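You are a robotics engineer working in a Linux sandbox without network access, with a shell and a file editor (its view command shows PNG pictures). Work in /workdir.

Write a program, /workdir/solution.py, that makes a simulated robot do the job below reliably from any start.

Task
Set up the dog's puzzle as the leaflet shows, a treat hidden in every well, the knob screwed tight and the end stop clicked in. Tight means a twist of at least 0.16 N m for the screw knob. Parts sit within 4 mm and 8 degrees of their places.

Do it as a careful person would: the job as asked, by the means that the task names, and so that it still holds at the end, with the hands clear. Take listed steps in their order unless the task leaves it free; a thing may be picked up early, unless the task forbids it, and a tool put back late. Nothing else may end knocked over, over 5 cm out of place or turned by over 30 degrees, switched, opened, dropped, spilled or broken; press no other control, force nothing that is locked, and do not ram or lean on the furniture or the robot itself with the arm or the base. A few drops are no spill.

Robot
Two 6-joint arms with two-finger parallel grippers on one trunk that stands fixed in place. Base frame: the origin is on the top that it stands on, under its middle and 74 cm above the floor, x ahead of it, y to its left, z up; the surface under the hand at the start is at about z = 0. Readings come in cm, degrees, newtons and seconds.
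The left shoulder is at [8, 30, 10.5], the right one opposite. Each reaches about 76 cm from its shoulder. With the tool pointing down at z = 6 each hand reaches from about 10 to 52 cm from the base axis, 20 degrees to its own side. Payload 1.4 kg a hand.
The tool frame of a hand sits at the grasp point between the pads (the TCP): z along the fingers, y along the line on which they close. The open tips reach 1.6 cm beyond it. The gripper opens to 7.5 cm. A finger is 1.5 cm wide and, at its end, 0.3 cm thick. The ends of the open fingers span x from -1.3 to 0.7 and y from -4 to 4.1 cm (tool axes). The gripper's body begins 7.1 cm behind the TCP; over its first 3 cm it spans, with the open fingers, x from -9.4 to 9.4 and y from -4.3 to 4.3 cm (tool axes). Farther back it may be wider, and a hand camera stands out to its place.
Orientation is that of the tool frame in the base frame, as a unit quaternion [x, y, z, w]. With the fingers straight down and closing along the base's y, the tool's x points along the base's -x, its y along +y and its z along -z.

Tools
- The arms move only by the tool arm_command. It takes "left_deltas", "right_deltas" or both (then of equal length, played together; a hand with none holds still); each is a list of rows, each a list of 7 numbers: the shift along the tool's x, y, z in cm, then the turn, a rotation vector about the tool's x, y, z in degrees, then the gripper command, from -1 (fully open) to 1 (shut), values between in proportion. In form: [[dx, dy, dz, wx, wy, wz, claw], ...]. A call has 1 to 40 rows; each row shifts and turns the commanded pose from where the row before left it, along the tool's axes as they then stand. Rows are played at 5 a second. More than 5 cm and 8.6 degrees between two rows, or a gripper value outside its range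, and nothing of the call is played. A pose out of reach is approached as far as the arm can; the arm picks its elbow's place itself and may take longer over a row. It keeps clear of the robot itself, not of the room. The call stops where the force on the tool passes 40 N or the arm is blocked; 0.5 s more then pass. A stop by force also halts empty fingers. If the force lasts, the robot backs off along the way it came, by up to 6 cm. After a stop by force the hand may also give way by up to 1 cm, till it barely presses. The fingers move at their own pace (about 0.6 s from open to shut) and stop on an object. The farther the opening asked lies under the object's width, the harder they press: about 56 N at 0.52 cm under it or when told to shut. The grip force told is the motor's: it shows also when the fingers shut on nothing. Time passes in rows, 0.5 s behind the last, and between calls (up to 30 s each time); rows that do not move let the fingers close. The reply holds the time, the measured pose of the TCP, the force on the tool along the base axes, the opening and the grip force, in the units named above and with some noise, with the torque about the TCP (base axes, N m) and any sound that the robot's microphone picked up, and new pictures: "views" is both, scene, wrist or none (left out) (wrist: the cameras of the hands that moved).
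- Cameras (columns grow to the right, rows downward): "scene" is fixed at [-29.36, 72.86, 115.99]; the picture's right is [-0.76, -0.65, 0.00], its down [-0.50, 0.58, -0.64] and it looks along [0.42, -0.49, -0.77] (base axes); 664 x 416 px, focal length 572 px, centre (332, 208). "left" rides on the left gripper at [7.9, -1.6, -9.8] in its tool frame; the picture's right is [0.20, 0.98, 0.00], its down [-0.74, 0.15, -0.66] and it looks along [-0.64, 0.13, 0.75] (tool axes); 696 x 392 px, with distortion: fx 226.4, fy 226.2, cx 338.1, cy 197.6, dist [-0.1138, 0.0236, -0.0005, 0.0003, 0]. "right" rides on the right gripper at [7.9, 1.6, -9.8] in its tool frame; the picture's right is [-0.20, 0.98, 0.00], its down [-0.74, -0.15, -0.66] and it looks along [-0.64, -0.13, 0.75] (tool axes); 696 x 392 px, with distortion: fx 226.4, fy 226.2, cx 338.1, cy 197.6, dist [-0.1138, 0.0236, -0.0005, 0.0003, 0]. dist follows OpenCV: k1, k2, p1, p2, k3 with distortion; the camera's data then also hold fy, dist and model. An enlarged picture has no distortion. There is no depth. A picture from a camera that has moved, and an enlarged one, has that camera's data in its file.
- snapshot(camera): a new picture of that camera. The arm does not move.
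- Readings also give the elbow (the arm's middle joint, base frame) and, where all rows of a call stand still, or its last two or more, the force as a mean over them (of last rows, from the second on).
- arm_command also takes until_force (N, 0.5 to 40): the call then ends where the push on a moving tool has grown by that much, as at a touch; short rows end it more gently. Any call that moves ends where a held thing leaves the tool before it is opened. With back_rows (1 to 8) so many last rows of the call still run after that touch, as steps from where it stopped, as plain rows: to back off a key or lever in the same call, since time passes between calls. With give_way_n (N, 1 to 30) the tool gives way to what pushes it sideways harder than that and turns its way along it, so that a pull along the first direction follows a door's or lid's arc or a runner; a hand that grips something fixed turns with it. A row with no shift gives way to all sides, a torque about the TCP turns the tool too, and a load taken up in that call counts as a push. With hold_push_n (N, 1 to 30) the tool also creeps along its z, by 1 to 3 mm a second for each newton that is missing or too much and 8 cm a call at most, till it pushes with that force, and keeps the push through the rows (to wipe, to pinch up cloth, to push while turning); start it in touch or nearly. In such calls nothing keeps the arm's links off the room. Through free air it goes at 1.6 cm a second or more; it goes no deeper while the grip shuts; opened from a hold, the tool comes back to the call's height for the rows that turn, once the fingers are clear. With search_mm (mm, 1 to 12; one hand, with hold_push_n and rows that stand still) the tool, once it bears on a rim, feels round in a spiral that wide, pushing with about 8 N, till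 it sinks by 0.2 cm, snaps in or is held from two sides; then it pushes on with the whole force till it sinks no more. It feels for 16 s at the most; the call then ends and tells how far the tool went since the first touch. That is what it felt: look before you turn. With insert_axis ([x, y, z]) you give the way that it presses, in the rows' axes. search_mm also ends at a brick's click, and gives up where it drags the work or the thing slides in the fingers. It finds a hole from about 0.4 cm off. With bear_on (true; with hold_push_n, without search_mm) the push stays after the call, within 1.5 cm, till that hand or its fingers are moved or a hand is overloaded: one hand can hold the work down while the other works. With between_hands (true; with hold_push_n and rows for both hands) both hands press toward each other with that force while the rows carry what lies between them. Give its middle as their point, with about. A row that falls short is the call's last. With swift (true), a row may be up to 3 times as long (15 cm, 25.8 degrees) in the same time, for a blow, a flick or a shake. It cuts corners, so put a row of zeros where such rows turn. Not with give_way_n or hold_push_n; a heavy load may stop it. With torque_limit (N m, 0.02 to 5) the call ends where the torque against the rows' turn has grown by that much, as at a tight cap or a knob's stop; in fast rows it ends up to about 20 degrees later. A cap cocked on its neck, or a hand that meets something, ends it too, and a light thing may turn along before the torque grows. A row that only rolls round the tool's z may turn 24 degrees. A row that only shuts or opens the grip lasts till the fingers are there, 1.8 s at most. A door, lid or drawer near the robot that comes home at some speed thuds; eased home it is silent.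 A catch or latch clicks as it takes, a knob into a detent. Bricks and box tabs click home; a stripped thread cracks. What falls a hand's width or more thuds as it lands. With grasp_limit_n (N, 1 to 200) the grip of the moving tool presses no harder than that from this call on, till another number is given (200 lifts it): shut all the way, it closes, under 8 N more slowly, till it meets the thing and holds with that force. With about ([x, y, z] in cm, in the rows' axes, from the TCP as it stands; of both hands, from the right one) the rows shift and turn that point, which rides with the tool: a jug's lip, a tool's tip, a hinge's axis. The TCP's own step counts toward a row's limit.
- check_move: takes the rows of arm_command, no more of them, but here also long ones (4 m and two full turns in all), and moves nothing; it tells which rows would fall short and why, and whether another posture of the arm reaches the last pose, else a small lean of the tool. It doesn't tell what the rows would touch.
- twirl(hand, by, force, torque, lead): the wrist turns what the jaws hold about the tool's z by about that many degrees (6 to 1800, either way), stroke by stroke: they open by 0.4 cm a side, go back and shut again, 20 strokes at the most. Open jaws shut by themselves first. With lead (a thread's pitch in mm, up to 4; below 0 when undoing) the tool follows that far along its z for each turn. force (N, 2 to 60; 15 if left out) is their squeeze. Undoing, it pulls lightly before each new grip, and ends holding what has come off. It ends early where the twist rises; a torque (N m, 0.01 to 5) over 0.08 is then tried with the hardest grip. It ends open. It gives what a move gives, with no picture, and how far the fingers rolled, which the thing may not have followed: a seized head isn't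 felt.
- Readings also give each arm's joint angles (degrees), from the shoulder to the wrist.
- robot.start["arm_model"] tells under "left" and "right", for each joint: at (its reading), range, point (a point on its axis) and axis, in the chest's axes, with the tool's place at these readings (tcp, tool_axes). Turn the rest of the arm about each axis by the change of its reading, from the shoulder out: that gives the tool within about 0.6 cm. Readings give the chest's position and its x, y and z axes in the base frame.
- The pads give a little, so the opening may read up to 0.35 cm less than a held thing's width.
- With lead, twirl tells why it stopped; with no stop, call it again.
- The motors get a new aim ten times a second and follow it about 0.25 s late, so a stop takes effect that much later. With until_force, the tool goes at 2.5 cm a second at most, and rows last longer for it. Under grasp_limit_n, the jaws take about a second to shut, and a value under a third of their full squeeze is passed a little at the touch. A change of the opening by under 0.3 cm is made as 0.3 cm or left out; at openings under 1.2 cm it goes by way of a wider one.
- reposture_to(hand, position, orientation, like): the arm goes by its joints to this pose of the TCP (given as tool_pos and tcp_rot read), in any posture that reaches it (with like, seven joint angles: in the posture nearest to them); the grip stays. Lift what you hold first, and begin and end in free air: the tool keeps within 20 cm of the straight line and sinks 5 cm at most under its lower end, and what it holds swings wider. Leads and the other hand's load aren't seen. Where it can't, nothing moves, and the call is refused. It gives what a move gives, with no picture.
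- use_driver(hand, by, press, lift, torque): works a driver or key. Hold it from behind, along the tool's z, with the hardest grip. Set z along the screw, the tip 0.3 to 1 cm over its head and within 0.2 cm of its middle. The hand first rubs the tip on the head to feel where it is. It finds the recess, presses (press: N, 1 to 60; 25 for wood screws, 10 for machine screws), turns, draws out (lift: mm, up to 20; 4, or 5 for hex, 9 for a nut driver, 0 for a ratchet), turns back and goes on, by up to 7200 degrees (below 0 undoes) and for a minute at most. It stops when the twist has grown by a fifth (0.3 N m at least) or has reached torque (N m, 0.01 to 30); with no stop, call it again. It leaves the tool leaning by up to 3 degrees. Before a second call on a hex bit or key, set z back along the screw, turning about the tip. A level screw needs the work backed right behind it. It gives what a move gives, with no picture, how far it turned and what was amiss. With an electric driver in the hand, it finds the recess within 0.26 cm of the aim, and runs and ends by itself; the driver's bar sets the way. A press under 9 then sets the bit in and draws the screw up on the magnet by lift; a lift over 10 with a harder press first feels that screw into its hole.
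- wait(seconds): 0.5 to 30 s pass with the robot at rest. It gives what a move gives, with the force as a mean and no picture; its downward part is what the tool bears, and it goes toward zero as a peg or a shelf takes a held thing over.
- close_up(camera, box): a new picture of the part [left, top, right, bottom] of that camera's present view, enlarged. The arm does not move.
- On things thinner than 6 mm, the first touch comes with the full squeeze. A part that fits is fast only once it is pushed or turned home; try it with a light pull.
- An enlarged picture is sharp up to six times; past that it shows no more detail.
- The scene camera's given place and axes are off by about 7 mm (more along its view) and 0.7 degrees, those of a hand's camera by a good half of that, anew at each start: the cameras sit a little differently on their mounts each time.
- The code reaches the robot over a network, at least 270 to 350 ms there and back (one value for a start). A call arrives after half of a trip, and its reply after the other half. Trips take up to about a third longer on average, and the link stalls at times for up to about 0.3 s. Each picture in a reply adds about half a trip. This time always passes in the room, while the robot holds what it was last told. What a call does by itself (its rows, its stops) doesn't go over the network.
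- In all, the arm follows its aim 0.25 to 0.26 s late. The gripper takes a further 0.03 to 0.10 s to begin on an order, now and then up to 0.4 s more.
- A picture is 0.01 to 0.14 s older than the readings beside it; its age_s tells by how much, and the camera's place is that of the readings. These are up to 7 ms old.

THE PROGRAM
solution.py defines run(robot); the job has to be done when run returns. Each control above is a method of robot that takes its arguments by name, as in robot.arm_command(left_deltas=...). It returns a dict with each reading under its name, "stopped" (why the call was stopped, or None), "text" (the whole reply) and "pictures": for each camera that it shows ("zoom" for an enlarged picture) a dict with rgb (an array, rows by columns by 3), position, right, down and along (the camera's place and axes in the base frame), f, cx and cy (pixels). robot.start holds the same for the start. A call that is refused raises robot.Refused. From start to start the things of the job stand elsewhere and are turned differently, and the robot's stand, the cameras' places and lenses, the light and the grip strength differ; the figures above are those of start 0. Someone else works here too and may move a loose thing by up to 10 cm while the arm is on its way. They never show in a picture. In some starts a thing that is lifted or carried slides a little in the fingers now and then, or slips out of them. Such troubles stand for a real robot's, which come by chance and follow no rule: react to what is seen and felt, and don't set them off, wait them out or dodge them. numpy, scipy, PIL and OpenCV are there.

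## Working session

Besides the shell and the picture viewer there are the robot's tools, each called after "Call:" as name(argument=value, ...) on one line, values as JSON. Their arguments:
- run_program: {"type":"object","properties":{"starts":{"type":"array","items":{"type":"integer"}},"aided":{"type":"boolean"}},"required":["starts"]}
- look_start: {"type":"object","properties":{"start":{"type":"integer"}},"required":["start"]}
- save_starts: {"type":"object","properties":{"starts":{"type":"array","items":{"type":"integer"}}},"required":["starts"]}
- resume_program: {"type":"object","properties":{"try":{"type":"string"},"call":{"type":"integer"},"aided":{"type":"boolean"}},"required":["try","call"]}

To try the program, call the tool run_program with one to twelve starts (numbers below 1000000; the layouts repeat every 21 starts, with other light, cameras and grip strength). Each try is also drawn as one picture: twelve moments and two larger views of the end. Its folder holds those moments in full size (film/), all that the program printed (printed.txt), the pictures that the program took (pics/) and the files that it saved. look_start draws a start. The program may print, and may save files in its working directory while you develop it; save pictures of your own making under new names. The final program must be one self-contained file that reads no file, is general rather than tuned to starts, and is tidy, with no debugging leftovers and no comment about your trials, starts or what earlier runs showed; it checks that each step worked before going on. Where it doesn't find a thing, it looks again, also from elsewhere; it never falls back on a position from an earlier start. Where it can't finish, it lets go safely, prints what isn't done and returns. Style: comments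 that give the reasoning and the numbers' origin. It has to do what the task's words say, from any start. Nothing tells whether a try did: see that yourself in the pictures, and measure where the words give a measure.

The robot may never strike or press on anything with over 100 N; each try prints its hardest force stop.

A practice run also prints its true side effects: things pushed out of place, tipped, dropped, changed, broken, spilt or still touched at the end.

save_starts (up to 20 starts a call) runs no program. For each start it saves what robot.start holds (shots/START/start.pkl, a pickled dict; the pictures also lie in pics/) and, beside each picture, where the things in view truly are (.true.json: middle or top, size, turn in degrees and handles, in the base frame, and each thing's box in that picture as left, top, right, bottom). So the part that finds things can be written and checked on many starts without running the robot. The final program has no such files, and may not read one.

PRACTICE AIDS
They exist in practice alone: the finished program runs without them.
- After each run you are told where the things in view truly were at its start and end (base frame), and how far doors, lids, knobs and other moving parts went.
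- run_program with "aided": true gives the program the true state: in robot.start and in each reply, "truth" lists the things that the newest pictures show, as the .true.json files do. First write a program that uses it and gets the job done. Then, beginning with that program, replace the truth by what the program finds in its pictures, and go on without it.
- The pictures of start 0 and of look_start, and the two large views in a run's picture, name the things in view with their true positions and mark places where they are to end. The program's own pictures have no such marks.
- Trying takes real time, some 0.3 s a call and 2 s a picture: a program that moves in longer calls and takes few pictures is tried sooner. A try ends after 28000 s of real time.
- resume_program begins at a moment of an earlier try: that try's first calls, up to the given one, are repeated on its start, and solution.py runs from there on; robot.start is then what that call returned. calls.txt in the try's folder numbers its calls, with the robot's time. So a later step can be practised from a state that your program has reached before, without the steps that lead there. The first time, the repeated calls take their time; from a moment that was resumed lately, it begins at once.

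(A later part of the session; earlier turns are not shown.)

```bash
cd /workdir && ls && wc -l src/*.py && cat src/a_geom.py src/b_parts.py
```

```text
__pycache__
exp
pics
runs
shots
solution.py
src
start0
tmp
tools
  111 src/a_geom.py
  118 src/b_parts.py
  369 src/c_vision.py
  355 src/d_arm.py
  281 src/e_world.py
 1234 total
import itertools
from dataclasses import dataclass
from functools import cache, cached_property, partial

import cv2
import numpy as np
from scipy.spatial.transform import Rotation


# ---------------------------------------------------------------------------
# Geometry. Lengths are cm, angles degrees, poses 4 x 4 matrices.
# ---------------------------------------------------------------------------

def rx(a):
    c, s = np.cos(np.radians(a)), np.sin(np.radians(a))
    return np.array([[1, 0, 0], [0, c, -s], [0, s, c]])


def ry(a):
    c, s = np.cos(np.radians(a)), np.sin(np.radians(a))
    return np.array([[c, 0, s], [0, 1, 0], [-s, 0, c]])


def rz(a):
    c, s = np.cos(np.radians(a)), np.sin(np.radians(a))
    return np.array([[c, -s, 0], [s, c, 0], [0, 0, 1]])


def pose(R=None, p=(0, 0, 0)):
    T = np.eye(4)
    T[:3, 3] = p
    if R is not None:
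        T[:3, :3] = R
    return T


def shift(x=0.0, y=0.0, z=0.0):
    return pose(None, (x, y, z))


def inv(T):
    return pose(T[:3, :3].T, -T[:3, :3].T @ T[:3, 3])


def apply(T, points):
    return np.asarray(points, float) @ T[:3, :3].T + T[:3, 3]


def from_step(x):
    """The pose of a step [shift, rotation vector], as in a row of arm_command."""
    return pose(cv2.Rodrigues(np.radians(np.asarray(x[3:6], float)))[0], x[:3])


def to_step(T):
    return np.r_[T[:3, 3], Rotation.from_matrix(T[:3, :3]).as_rotvec(degrees=True)]


def adjoint(T):
    """Carries a small step made in the frame T into the frame that T is given in."""
    R, (x, y, z) = T[:3, :3], np.radians(T[:3, 3])
    return np.block([[R, np.array([[0, -z, y], [z, 0, -x], [-y, x, 0]]) @ R],
                     [np.zeros((3, 3)), R]])


def spread(*sigmas):
    return np.diag(np.square(np.array(sigmas, float)))


def norm(v):
    return np.linalg.norm(v, axis=-1)


def unit(v):
    return v / np.maximum(norm(v), 1e-9)[..., None]


def wrap(angle, period=360.0):
    return (angle + period / 2) % period - period / 2


def bearing(v):
    return np.degrees(np.arctan2(v[1], v[0]))


def yaw_of(T):
    return bearing(T[:2, 0])


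def lean_of(T):
    return np.degrees(np.arccos(np.clip(T[2, 2], -1, 1)))


def ring(radius, z, centre=(0, 0), n=48):
    a = np.arange(n) * 2 * np.pi / n
    return np.c_[centre[0] + radius * np.cos(a), centre[1] + radius * np.sin(a), np.full(n, z)]


def turned(*profile, centre=(0, 0), n=48):
    """The corners of a convex turned piece, from its (radius, height) pairs."""
    return np.vstack([ring(r, z, centre, n) for r, z in profile])


def block(xs, ys, zs):
    return np.array(list(itertools.product(xs, ys, zs)), float)



def between(a, b, step):
    """From a to b in even steps of at most `step` in any coordinate, without a itself."""
    n = int(np.abs(b - a).max() / step) + 1
    return [a + (b - a) * (k + 1) / n for k in range(n)]


# ---------------------------------------------------------------------------
# The puzzle's measures, from fitting these shapes to close-ups (good to about 0.03 cm).
# The board's frame lies on the table under its middle, x toward the channel's open end;
# a part's frame lies under its foot.
# ---------------------------------------------------------------------------

TOP = 3.3
WELL_RADIUS, WELL_FLOOR = 2.09, 1.25
POST = np.array([-9.8, 0.0])
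SHOULDER, POST_TIP = 6.62, 7.9
CHANNEL_Y, RAIL_TOP, LIP_TOP, CHANNEL_MOUTH = -4.72, 4.2, 4.6, 15.6
DISC_WELLS = [POST + 4.7 * rz(a)[:2, 0] for a in (90, 210, 330)]
RING_WELLS = {c: np.array([3.0 + 6.3 * i, 5.2]) for i, c in enumerate(('red', 'green', 'yellow'))}
SLIDE_WELLS = [np.array([4.0, CHANNEL_Y]), np.array([9.45, CHANNEL_Y])]
WELLS = DISC_WELLS + SLIDE_WELLS + list(RING_WELLS.values())
STOP_HOLE = np.array([14.25, CHANNEL_Y])
SMALL_HOLE = 5.5 * rz(30)[:2, 0]
PEG_HOLE = POST + SMALL_HOLE

SLAB = block((-19, 19), (-10, 10), (0, TOP))
FITTINGS = [block((0.4, 1.27), CHANNEL_Y + np.array([-3.4, 3.4]), (TOP, LIP_TOP)),
            turned((0.6, TOP), (0.6, SHOULDER), centre=POST, n=12),
            turned((0.4, SHOULDER), (0.4, POST_TIP), centre=POST, n=12)]
for side in (-1, 1):
    FITTINGS += [block((1.27, 19), CHANNEL_Y + side * np.array([2.58, 3.4]), (TOP, RAIL_TOP)),
                 block((1.27, 12.2), CHANNEL_Y + side * np.array([1.97, 3.4]), (RAIL_TOP, LIP_TOP))]

RACK_TOP, TRAY_FLOOR, TRAY_RIM = 2.0, 0.4, 0.9


def rod(radius, foot, top, bevel=0.0, centre=(0, 0), n=48):
    """A cylinder whose upper edge is rounded by `bevel`."""
    edge = [(radius - bevel * (1 - np.cos(a)), top - bevel * (1 - np.sin(a)))
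            for a in np.linspace(0, np.pi / 2, 4 if bevel else 1)]
    return turned((radius, foot), *edge, centre=centre, n=n)


@dataclass(eq=False)
class Part:
    """A kind of loose part."""

    name: str
    colour: str
    pieces: list          # convex pieces, each as its corners
    width: float          # between the pads
    tips: float           # how far above its foot the fingertips hold it
    squeeze: float        # N
    period: float = 0     # it looks the same after this turn; 0 if it is round
    flats: float = 0      # it can be gripped at every such turn; 0 if at any
    holes: tuple = ()     # radius, height and centre of each hole's upper rim
    floors: tuple = (0,)  # heights at which its foot may be found, the usual one first
    tumbles: tuple = ()   # turns about x at which it comes to rest after a fall

    def __post_init__(self):
        self.corners = np.vstack(self.pieces)
        self.height = self.corners[:, 2].max()
        self.radius = norm(self.corners[:, :2]).max()
        # The poses in which it may lie on a floor, and how readily each is believed.
        self.rests = [(np.eye(4), 1.0)]
        self.rests += [(pose(rx(a), [0, 0, -(self.corners @ rx(a)[2]).min()]), 0.92) for a in self.tumbles]


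# The treat is a biscuit, so it is held with less than the 7 N that dent soft food.
TREAT = Part('treat', 'treat',
             [rod(0.51, 0, 1.35, centre=(x, y), n=20) for x in (-1.185, 1.185) for y in (-0.42, 0.42)]
             + [block((-1.185, 1.185), (-0.55, 0.55), (0, 1.35))],
             width=1.8, tips=0.6, squeeze=5, period=180, flats=180, floors=(TRAY_FLOOR, 0))
STOPPERS = {c: Part(c + ' stopper', c,
                    [rod(1.95, 0, 0.6), turned((2.55, 0.62), (2.55, 1.13), (0.9, 1.73)),
                     rod(0.9, 1.7, 2.73), rod(1.195, 2.73, 3.89, 0.2)],
                    width=2.4, tips=2.3, squeeze=18) for c in RING_WELLS}
SLIDES = {c: Part(c + ' slide', c,
                  [block((-2.67, 2.67), (-2.47, 2.47), (0.02, 0.79)), rod(0.89, 0.79, 3.2, 0.2)],
                  width=1.8, tips=1.6, squeeze=18, period=180) for c in ('blue', 'orange')}
END_STOP = Part('end stop', 'white', [rod(0.7, 0, 1.05), rod(2.0, 1.05, 1.93), rod(0.9, 1.93, 3.95, 0.2)],
                width=1.8, tips=2.2, squeeze=25, floors=(0, RACK_TOP - 1.05))
SPACER = Part('spacer ring', 'white', [rod(1.6, 0, 0.5)], width=3.2, tips=0.08, squeeze=14,
              holes=((0.65, 0.5, (0, 0)),), floors=(RACK_TOP, 0))
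DISC = Part('disc', 'teal', [rod(7.58, 0, 1.0, n=96), rod(1.5, 1.0, 2.8)], width=3.0, tips=1.25, squeeze=35,
            period=360, holes=((1.9, 1.0, (0, -4.7)), (0.59, 1.0, SMALL_HOLE), (0.65, 2.8, (0, 0))))
KNOB = Part('screw knob', 'black',
            [np.vstack([turned((1.6, 0), (1.6, 1.73), n=10), turned((0.9, 1.92), (0.1, 2.0), n=10)])],
            width=3.05, tips=0.35, squeeze=20, period=36, flats=36)
PEG = Part('locking peg', 'purple',
           [rod(0.485, 0, 2.52), np.vstack([ring(0.75, 2.52), rod(0.895, 2.66, 4.6, 0.15)])],
           width=1.8, tips=2.9, squeeze=18)
PARTS = [TREAT, *STOPPERS.values(), *SLIDES.values(), END_STOP, SPACER, DISC, KNOB, PEG]


# ---------------------------------------------------------------------------
# The hand's measures in the tool frame, likewise from pictures.
# ---------------------------------------------------------------------------

TIP, FINGER_FRONT = 1.6, 0.7
# A finger is a wedge. Its sections: z, x of the back edge, and thickness at the front.
FINGER = [(TIP, -0.39, 0.28), (0.6, -1.3, 0.456), (-1.13, -2.88, 0.75), (-5.25, -5.4, 2.45), (-6.1, -5.4, 2.45)]


def fingers(gap):
    pieces = []
    for side in (-1, 1):
        cuts = [np.array([[back, 0, z], [back, 0.2, z], [0.69, 0, z], [0.69, thick, z]]) for z, back, thick in FINGER]
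        pieces += [(np.vstack(pair) + [0, gap / 2, 0]) * [1, side, 1] for pair in zip(cuts, cuts[1:])]
    return pieces


def hand_body(gap):
    """The gripper's plate and motor, and the carriages that the fingers ride on."""
    return [block((-9.4, 0.9), (-4.8, 4.8), (-9, -6.9)), turned((3, -9), (3, -16), centre=(-4.4, 0), n=12),
            *(block((-9.6, 0.9), (side * gap / 2, side * (gap / 2 + 2.7)), (-8, -5.9)) for side in (-1, 1))]


# The mast between the arms: a round foot, a joint, and a pole that leans back by 20 degrees.
MAST = [rod(5.4, 0, 4), rod(4.2, 4, 10.5)]
MAST += [np.vstack([ring(2.6, z + 5, (0.5 - 0.33 * (z - 11), 0)), ring(2.6, z + 5, (-15, 0))])
         for z in range(10, 45, 5)]
```

```bash
cd /workdir && cat src/c_vision.py
```

```text
# ---------------------------------------------------------------------------
# Seeing: colours, outlines, and fitting a shape's pose to a picture's edges.
# ---------------------------------------------------------------------------

# Each colour as log(R/G), log(B/G) and log(G), all relative to the table top,
# which takes out a camera's gain and cast; then how far it scatters along its
# hue's ray, across it and in brightness.
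COLOURS = {
    'table': (0.00, 0.00, -0.05, 0.07, 0.07, 0.30),
    'white': (0.16, -0.13, 0.30, 0.07, 0.06, 0.20),
    'black': (0.10, -0.07, -1.30, 0.12, 0.10, 0.35),
    'wood': (0.32, -0.39, 0.00, 0.10, 0.06, 0.45),
    'shade': (0.43, -0.53, -0.75, 0.08, 0.06, 0.35),
    'treat': (0.60, -0.68, -0.45, 0.11, 0.06, 0.40),
    'orange': (0.78, -1.07, -0.35, 0.20, 0.08, 0.45),
    'yellow': (0.36, -1.20, 0.00, 0.28, 0.08, 0.45),
    'red': (1.08, -0.18, -0.85, 0.22, 0.09, 0.50),
    'green': (-0.55, -0.55, -0.30, 0.18, 0.08, 0.45),
    'teal': (-0.68, -0.11, -0.20, 0.20, 0.07, 0.45),
    'blue': (-0.41, 0.43, -0.60, 0.13, 0.08, 0.45),
    'purple': (0.44, 0.57, -0.90, 0.16, 0.09, 0.50),
}


class View:
    """A picture with its camera. `told` is the camera's pose as the robot gives it, `pose` the
    best estimate; `blocked` are the pieces (camera frame) of the hand that stand in the way."""

    def __init__(self, picture, white=None):
        self.rgb = picture['rgb'].astype(np.float32)
        self.size = np.array(self.rgb.shape[1::-1])
        self.focal = np.array([picture['f'], picture.get('fy', picture['f'])])
        self.centre = np.array([picture['cx'], picture['cy']]) - 0.5
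        self.dist = np.array(picture.get('dist', np.zeros(5)), float)
        axes = np.array([picture['right'], picture['down'], picture['along']], float).T
        self.told = pose(Rotation.from_matrix(axes).as_matrix(), picture['position'])
        self.pose = self.told
        self.white = white
        self.zoom = self.focal[0] / 226
        self.arm = None
        self.blocked = []
        self._maps = {}

    def pixels(self, P):
        """Pixels of points in the camera's frame; far outside for points behind it."""
        z = np.maximum(P[..., 2], 1e-3)
        x, y = np.clip(P[..., 0] / z, -9, 9), np.clip(P[..., 1] / z, -9, 9)
        k1, k2, p1, p2, _ = self.dist
        r = x * x + y * y
        gain = 1 + r * (k1 + r * k2)
        xy = np.stack([x * gain + 2 * p1 * x * y + p2 * (r + 2 * x * x),
                       y * gain + 2 * p2 * x * y + p1 * (r + 2 * y * y)], -1)
        return xy * self.focal + self.centre

    def project(self, P):
        return self.pixels(apply(inv(self.pose), P))

    def rays(self, uv):
        """Directions in the camera's frame, with z = 1."""
        uv = np.asarray(uv, float)
        ray = np.concatenate([(uv - self.centre) / self.focal, np.ones(uv.shape[:-1] + (1,))], -1)
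        for _ in range(25 if self.dist.any() else 0):
            ray[..., :2] += 0.8 * (uv - self.pixels(ray)) / self.focal
        return ray

    def at_height(self, uv, z):
        d = self.rays(uv) @ self.pose[:3, :3].T
        return self.pose[:3, 3] + d * ((z - self.pose[2, 3]) / np.minimum(d[..., 2:], -1e-3))

    def shows(self, uv, margin=3):
        return ((uv >= margin) & (uv <= self.size - 1 - margin)).all(-1)

    @staticmethod
    def read(image, uv):
        uv = uv.astype(np.float32)
        flat = uv.reshape(-1, uv.shape[-2], 2)
        out = cv2.remap(image, flat, None, cv2.INTER_LINEAR, borderMode=cv2.BORDER_REPLICATE)
        return out.reshape(uv.shape[:-1] + image.shape[2:])

    def table_colour(self):
        """The bluish half of the brighter pixels where the table should be."""
        x, y = np.meshgrid(np.arange(0, 55.0), np.arange(-60, 60.0))
        uv = self.project(np.c_[x.ravel(), y.ravel(), np.zeros(x.size)])
        uv = uv[self.shows(uv)].astype(int)
        rgb = self.rgb[uv[:, 1], uv[:, 0]] + 4
        rgb = rgb[rgb[:, 1] > np.percentile(rgb[:, 1], 30)]
        blueness = rgb[:, 2] / rgb[:, 0]
        return np.median(rgb[blueness >= np.percentile(blueness, 55)], 0)

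    def map(self, name):
        """How well each pixel goes with a colour (0 to 1); 'dark' is falling log brightness."""
        if not self._maps:
            if self.white is None:
                self.white = self.table_colour()
            log = np.log((cv2.GaussianBlur(self.rgb, (0, 0), 0.7) + 4) / self.white.astype(np.float32))
            a, b, g = log[..., 0] - log[..., 1], log[..., 2] - log[..., 1], log[..., 1]
            scores = []
            for ca, cb, cg, along, across, bright in COLOURS.values():
                ua, ub = map(float, unit(np.array([ca + 1e-6, cb])))
                d = ((((a - ca) * ua + (b - cb) * ub) / along) ** 2
                     + (((a - ca) * ub - (b - cb) * ua) / across) ** 2 + ((g - cg) / bright) ** 2)
                scores.append((1 + d / 8) ** -4)
            total = sum(scores) + 1e-5
            self._maps = {k: s / total for k, s in zip(COLOURS, scores)}
            self._maps['wood'] += self._maps['shade']
            self._maps['dark'] = -1.5 * log.mean(-1)
            self._maps['bright'] = -self._maps['dark']
        return self._maps[name]

    @cached_property
    def free(self):
        """The pixels that the hand leaves free, worked out for every third one."""
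        grid = np.stack(np.meshgrid(*(np.arange(1.0, n, 3) for n in self.size)), -1)
        hidden = covered(self.rays(grid.reshape(-1, 2)), self.blocked, 0.015).reshape(grid.shape[:2])
        return cv2.resize(hidden.astype(np.uint8), tuple(self.size), interpolation=cv2.INTER_NEAREST) == 0

    def sees(self, P, margin=3):
        """Which of these points (base frame) are in the picture and not behind the hand."""
        uv = self.project(P)
        u, v = np.moveaxis(np.clip(uv, 0, self.size - 1).astype(int), -1, 0)
        return self.shows(uv, margin) & self.free[v, u]


def flat(P):
    return P[:, :2] / np.maximum(P[:, 2:], 0.05)


def hull(P):
    """Indices of the corners that outline a convex piece (camera frame), anticlockwise."""
    return cv2.convexHull(flat(P).astype(np.float32), returnPoints=False).ravel()


def covered(points, pieces, margin=0.0):
    """Which points appear within the outline of one of the pieces (all in the camera's frame)."""
    xy, out = flat(points), np.zeros(len(points), bool)
    for piece in pieces:
        if piece[:, 2].max() < 0.5:
            continue
        corners = flat(piece)[hull(piece)]
        if len(corners) > 2:
            along = unit(np.roll(corners, -1, 0) - corners)
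            normal = np.c_[along[:, 1], -along[:, 0]]
            out |= ((xy @ normal.T - (corners * normal).sum(1)).max(1) < margin)
    return out


class Edges:
    """Samples on a shape's edges: each has a point, a direction along the edge, one that
    leads out of its colour, and that colour's name."""

    def __init__(self, point=(), along=(), out=(), colour=()):
        self.point, self.along, self.out = (np.reshape(a, (-1, 3)) for a in (point, along, out))
        self.colour = np.broadcast_to(np.asarray(colour, 'U8'), len(self.point))

    def __add__(self, other):
        return Edges(*(np.concatenate([a, b]) for a, b in zip(vars(self).values(), vars(other).values())))

    def __getitem__(self, keep):
        return Edges(*(a[keep] for a in vars(self).values()))

    def __len__(self):
        return len(self.point)


def circle_edges(radius, z, centre, colour, n=40):
    out = ring(1.0, 0.0, n=n)
    return Edges(ring(radius, z, centre, n), np.cross([0, 0, 1.0], out), out, colour)


def line_edges(a, b, out, colour, step=0.6):
    a, b = np.array(a, float), np.array(b, float)
    n = max(int(norm(b - a) / step), 1)
    points = a + (b - a) * ((np.arange(n) + 0.5) / n)[:, None]
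    return Edges(points, np.tile(unit(b - a), (n, 1)), np.tile(out, (n, 1)), colour)


def outline(pieces, T, colour, step=0.2):
    """The silhouette of a solid made of convex pieces, with T its pose in the camera's frame."""
    seen = [apply(T, piece) for piece in pieces]
    eye = inv(T)[:3, 3]
    edges = Edges()
    for i, piece in enumerate(pieces):
        corners = piece[hull(seen[i])]
        sides = np.roll(corners, -1, 0) - corners
        ends = np.cumsum(norm(sides))
        s = np.arange(step / 2, ends[-1], step)
        k = np.searchsorted(ends, s)
        along = unit(sides[k])
        points = corners[k] + sides[k] - along * (ends[k] - s)[:, None]
        found = Edges(points, along, unit(np.cross(along, points - eye)), colour)
        edges = edges + found[~covered(apply(T, points), seen[:i] + seen[i + 1:], 0.002)]
    return edges


def edge_pixels(view, edges, T):
    """Where the samples fall in the picture, and the edges' outward normals there."""
    uv = view.pixels(apply(T, edges.point))
    along = unit(view.pixels(apply(T, edges.point + 0.01 * edges.along)) - uv)
    normal = np.c_[along[:, 1], -along[:, 0]]
    out = view.pixels(apply(T, edges.point + 0.01 * edges.out)) - uv
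    return uv, normal * np.where((out * normal).sum(1) < 0, -1, 1)[:, None]


def find_edges(view, edges, uv, normal, reach):
    """How far along each normal the edge really lies (pixels), and whether there is one.

    The colour map says which edge it is; the peak of the plain RGB gradient beside it says
    where, since a threshold on blurred colours would lie off the true edge."""
    t = np.arange(-reach - 4, reach + 4.1, 0.5)
    line = uv[:, None] + normal[:, None] * t[None, :, None]
    side = np.c_[normal[:, 1], -normal[:, 0]][:, None]
    rgb = sum(view.read(view.rgb, line + k * side) for k in (-1, 0, 1)) / 3
    member = np.zeros(line.shape[:2], np.float32)
    for name in np.unique(edges.colour):
        member[edges.colour == name] = view.read(view.map(name), line[edges.colour == name])
    slope = np.zeros_like(member)
    slope[:, 2:-2] = norm(rgb[:, 4:] - rgb[:, :-4] + rgb[:, 3:-1] - rgb[:, 1:-3])
    drop = np.zeros_like(member)
    drop[:, 6:-6] = np.minimum(member[:, :-12] - member[:, 12:], 1)
    peak = (slope >= np.roll(slope, 1, 1)) & (slope > np.roll(slope, -1, 1))
    peak &= (drop > 0.25) & (slope > 0.07 * view.white[1]) & (np.abs(t) <= reach)
    score = peak * drop * np.sqrt(slope) * np.exp(-0.7 * (t / reach) ** 2)
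    k, rows = np.clip(score.argmax(1), 1, len(t) - 2), np.arange(len(uv))
    a, b, c = slope[rows, k - 1], slope[rows, k], slope[rows, k + 1]
    offset = t[k] + 0.25 * (a - c) / np.minimum(a - 2 * b + c, -1e-6)
    good = score[rows, k] > 0
    return np.where(good, offset, 0.0), good


def pixel_jacobian(view, points, normal, T):
    """How the samples move along their normals with a small step of the shape."""
    P = apply(T, points)
    uv = view.pixels(P)
    g = np.stack([((view.pixels(P + 1e-3 * T[:3, i]) - uv) * normal).sum(1) for i in range(3)], 1) * 1e3
    return np.c_[g, np.radians(np.cross(points, g))]


@dataclass
class Fit:
    """A shape's pose in the camera's frame."""

    T: np.ndarray
    information: np.ndarray = None  # what the picture alone knows of it, in the shape's frame
    count: int = 0                  # edge samples that the picture bears out
    share: float = 0.0              # their share of
    expected: int = 0               # those that should show


def coarse_pose(view, edges_of, T, prior):
    """Search the prior's range for the pose whose edges part the colours best: ever narrower
    rounds of random poses, each drawn round the best of the round before."""
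    rng = np.random.default_rng(0)
    mean, cov, precision = np.zeros(6), prior * 1.5, np.linalg.inv(prior)
    for width, count in ((5, 2500), (4, 800), (3, 500), (2, 400)):
        at = T @ from_step(mean)
        edges = edges_of(at)
        edges = edges[view.shows(view.pixels(apply(at, edges.point)), -20)]
        edges = edges[rng.permutation(len(edges))[:200]]
        if len(edges) < 8:
            break
        normal = edge_pixels(view, edges, at)[1] * width * view.zoom ** 0.5
        steps = rng.multivariate_normal(mean, cov, count)
        R = Rotation.from_rotvec(steps[:, 3:], degrees=True).as_matrix()
        uv = view.pixels(apply(T, edges.point @ R.transpose(0, 2, 1) + steps[:, None, :3]))
        drop = np.zeros(uv.shape[:2], np.float32)
        for name in np.unique(edges.colour):
            k, image = edges.colour == name, view.map(name)
            drop[:, k] = view.read(image, uv[:, k] - normal[k]) - view.read(image, uv[:, k] + normal[k])
        score = (np.clip(drop, -0.5, 1) * view.shows(uv, 0)).mean(1)
        score -= 0.002 * ((steps @ precision) * steps).sum(1)
        best = steps[np.argsort(-score)[:20]]
        mean = best[0]
        cov = 0.5 * np.cov(best.T) + 0.03 * cov
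    return T @ from_step(mean)


def fit_pose(view, edges_of, T0, prior, T=None, reaches=(8, 5, 3, 2)):
    """Robust least squares on the edges, held to T0 by the covariance `prior`."""
    T = T0 if T is None else T
    precision = np.linalg.inv(prior)
    fit = Fit(T)
    for reach in reaches:
        edges = edges_of(T)
        edges = edges[view.shows(view.pixels(apply(T, edges.point)), 5)]
        if len(edges) < 8:
            return Fit(T)
        uv, normal = edge_pixels(view, edges, T)
        offset, good = find_edges(view, edges, uv, normal, reach)
        target = uv + normal * offset[:, None]
        # Neighbouring samples share their errors, so together they count as 40 of 0.5 px.
        worth = min(1.0, 40 / len(edges)) / 0.5 ** 2
        for _ in range(4):
            miss = ((target - view.pixels(apply(T, edges.point))) * normal).sum(1)
            weight = worth * good / (1 + (miss / (0.3 * reach)) ** 2) ** 2
            J = pixel_jacobian(view, edges.point, normal, T)
            information = J.T @ (J * weight[:, None])
            pull = J.T @ (weight * miss) - precision @ to_step(inv(T0) @ T)
            T = T @ from_step(np.linalg.solve(information + precision, pull))
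        near = good & (np.abs(miss) < view.zoom ** 0.5)
        fit = Fit(T, information, int(near.sum()), float(near.mean()), len(edges))
    return fit



def part_edges(view, part, T, gap=None):
    """The edges of a part that the hand doesn't hide; `gap` is the opening that holds it."""
    edges = outline(part.pieces, T, part.colour, part.radius / 16)
    eye = inv(T)[:3, 3]
    for radius, z, centre in part.holes if eye[2] > part.height else ():
        # Over a hole's near rim one sees what lies beneath, under its far rim its darker wall.
        rim = circle_edges(radius, z, centre, part.colour, int(20 * radius) + 12)
        rim.out = -rim.out
        through = (((eye - rim.point) * rim.out).sum(1) < 0) & (radius > z)
        rim.colour = np.where(through, part.colour, 'bright')
        taller = [apply(T, piece) for piece in part.pieces if piece[:, 2].max() > z]
        edges = edges + rim[~covered(apply(T, rim.point), taller, 0.01)]
    P = apply(T, edges.point)
    hidden = covered(P, view.blocked, 0.008)
    if gap is not None and part.colour != 'black':
        # What is held shows in front of a finger where the ray passes between the two.
        camera, held = view.mount[:3, 3], apply(view.mount, P)
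        at_front = np.clip((camera[0] - FINGER_FRONT) / (camera[0] - held[:, 0]), 0, 1)
        passing = camera[1] + (held[:, 1] - camera[1]) * at_front
        hidden &= np.maximum(np.abs(passing), np.abs(held[:, 1])) > gap / 2 - 0.1
    return edges[~hidden]


def sketch(view, part, T, window):
    """A part's silhouette in a window of the picture."""
    rows, columns = window
    mask = np.zeros((rows.stop - rows.start, columns.stop - columns.start), np.uint8)
    shapes = [(piece, 1) for piece in part.pieces]
    shapes += [(ring(0.85 * radius, z, centre, 16), 0) for radius, z, centre in part.holes if radius > z]
    for corners, value in shapes:
        uv = np.clip(view.pixels(apply(T, corners)) - [columns.start, rows.start], -2000, 2000)
        cv2.fillConvexPoly(mask, cv2.convexHull((uv * 8).astype(np.int32)), value, shift=3)
    return mask > 0


def window_round(view, uv, pad):
    low = np.clip(uv.min(0) - pad, 0, view.size - 1).astype(int)
    high = np.clip(uv.max(0) + pad, low + 1, view.size).astype(int)
    return slice(low[1], high[1]), slice(low[0], high[0])


def filled(view, part, P):
    """How much of a part's silhouette at the pose P has its colour; None if too little shows."""
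    if view.sees(apply(P, part.corners)).mean() < 0.6:
        return None
    window = window_round(view, view.project(apply(P, part.corners)), 2)
    drawn = sketch(view, part, inv(view.pose) @ P, window) & view.free[window]
    return view.map(part.colour)[window][drawn].mean() if drawn.any() else None


def match_blob(view, part, blob, window, P):
    """Shift a part over the table till its silhouette lies on a blob; its pose and the overlap."""
    corner = np.array([window[1].start, window[0].start])
    middle = apply(P, part.corners.mean(0))[2]
    want = view.at_height(np.argwhere(blob).mean(0)[::-1] + corner, middle)
    for last in (False, False, True):
        whole = sketch(view, part, inv(view.pose) @ P, window)
        drawn = whole & view.free[window]
        if not drawn.any():
            return P, 0.0
        if not last:
            P = shift(*want - view.at_height(np.argwhere(drawn).mean(0)[::-1] + corner, middle)) @ P
    showing = view.sees(apply(P, part.corners), 0).mean()
    return P, (drawn & blob).sum() / (drawn | blob).sum() * min(1.0, 0.3 + showing)
```

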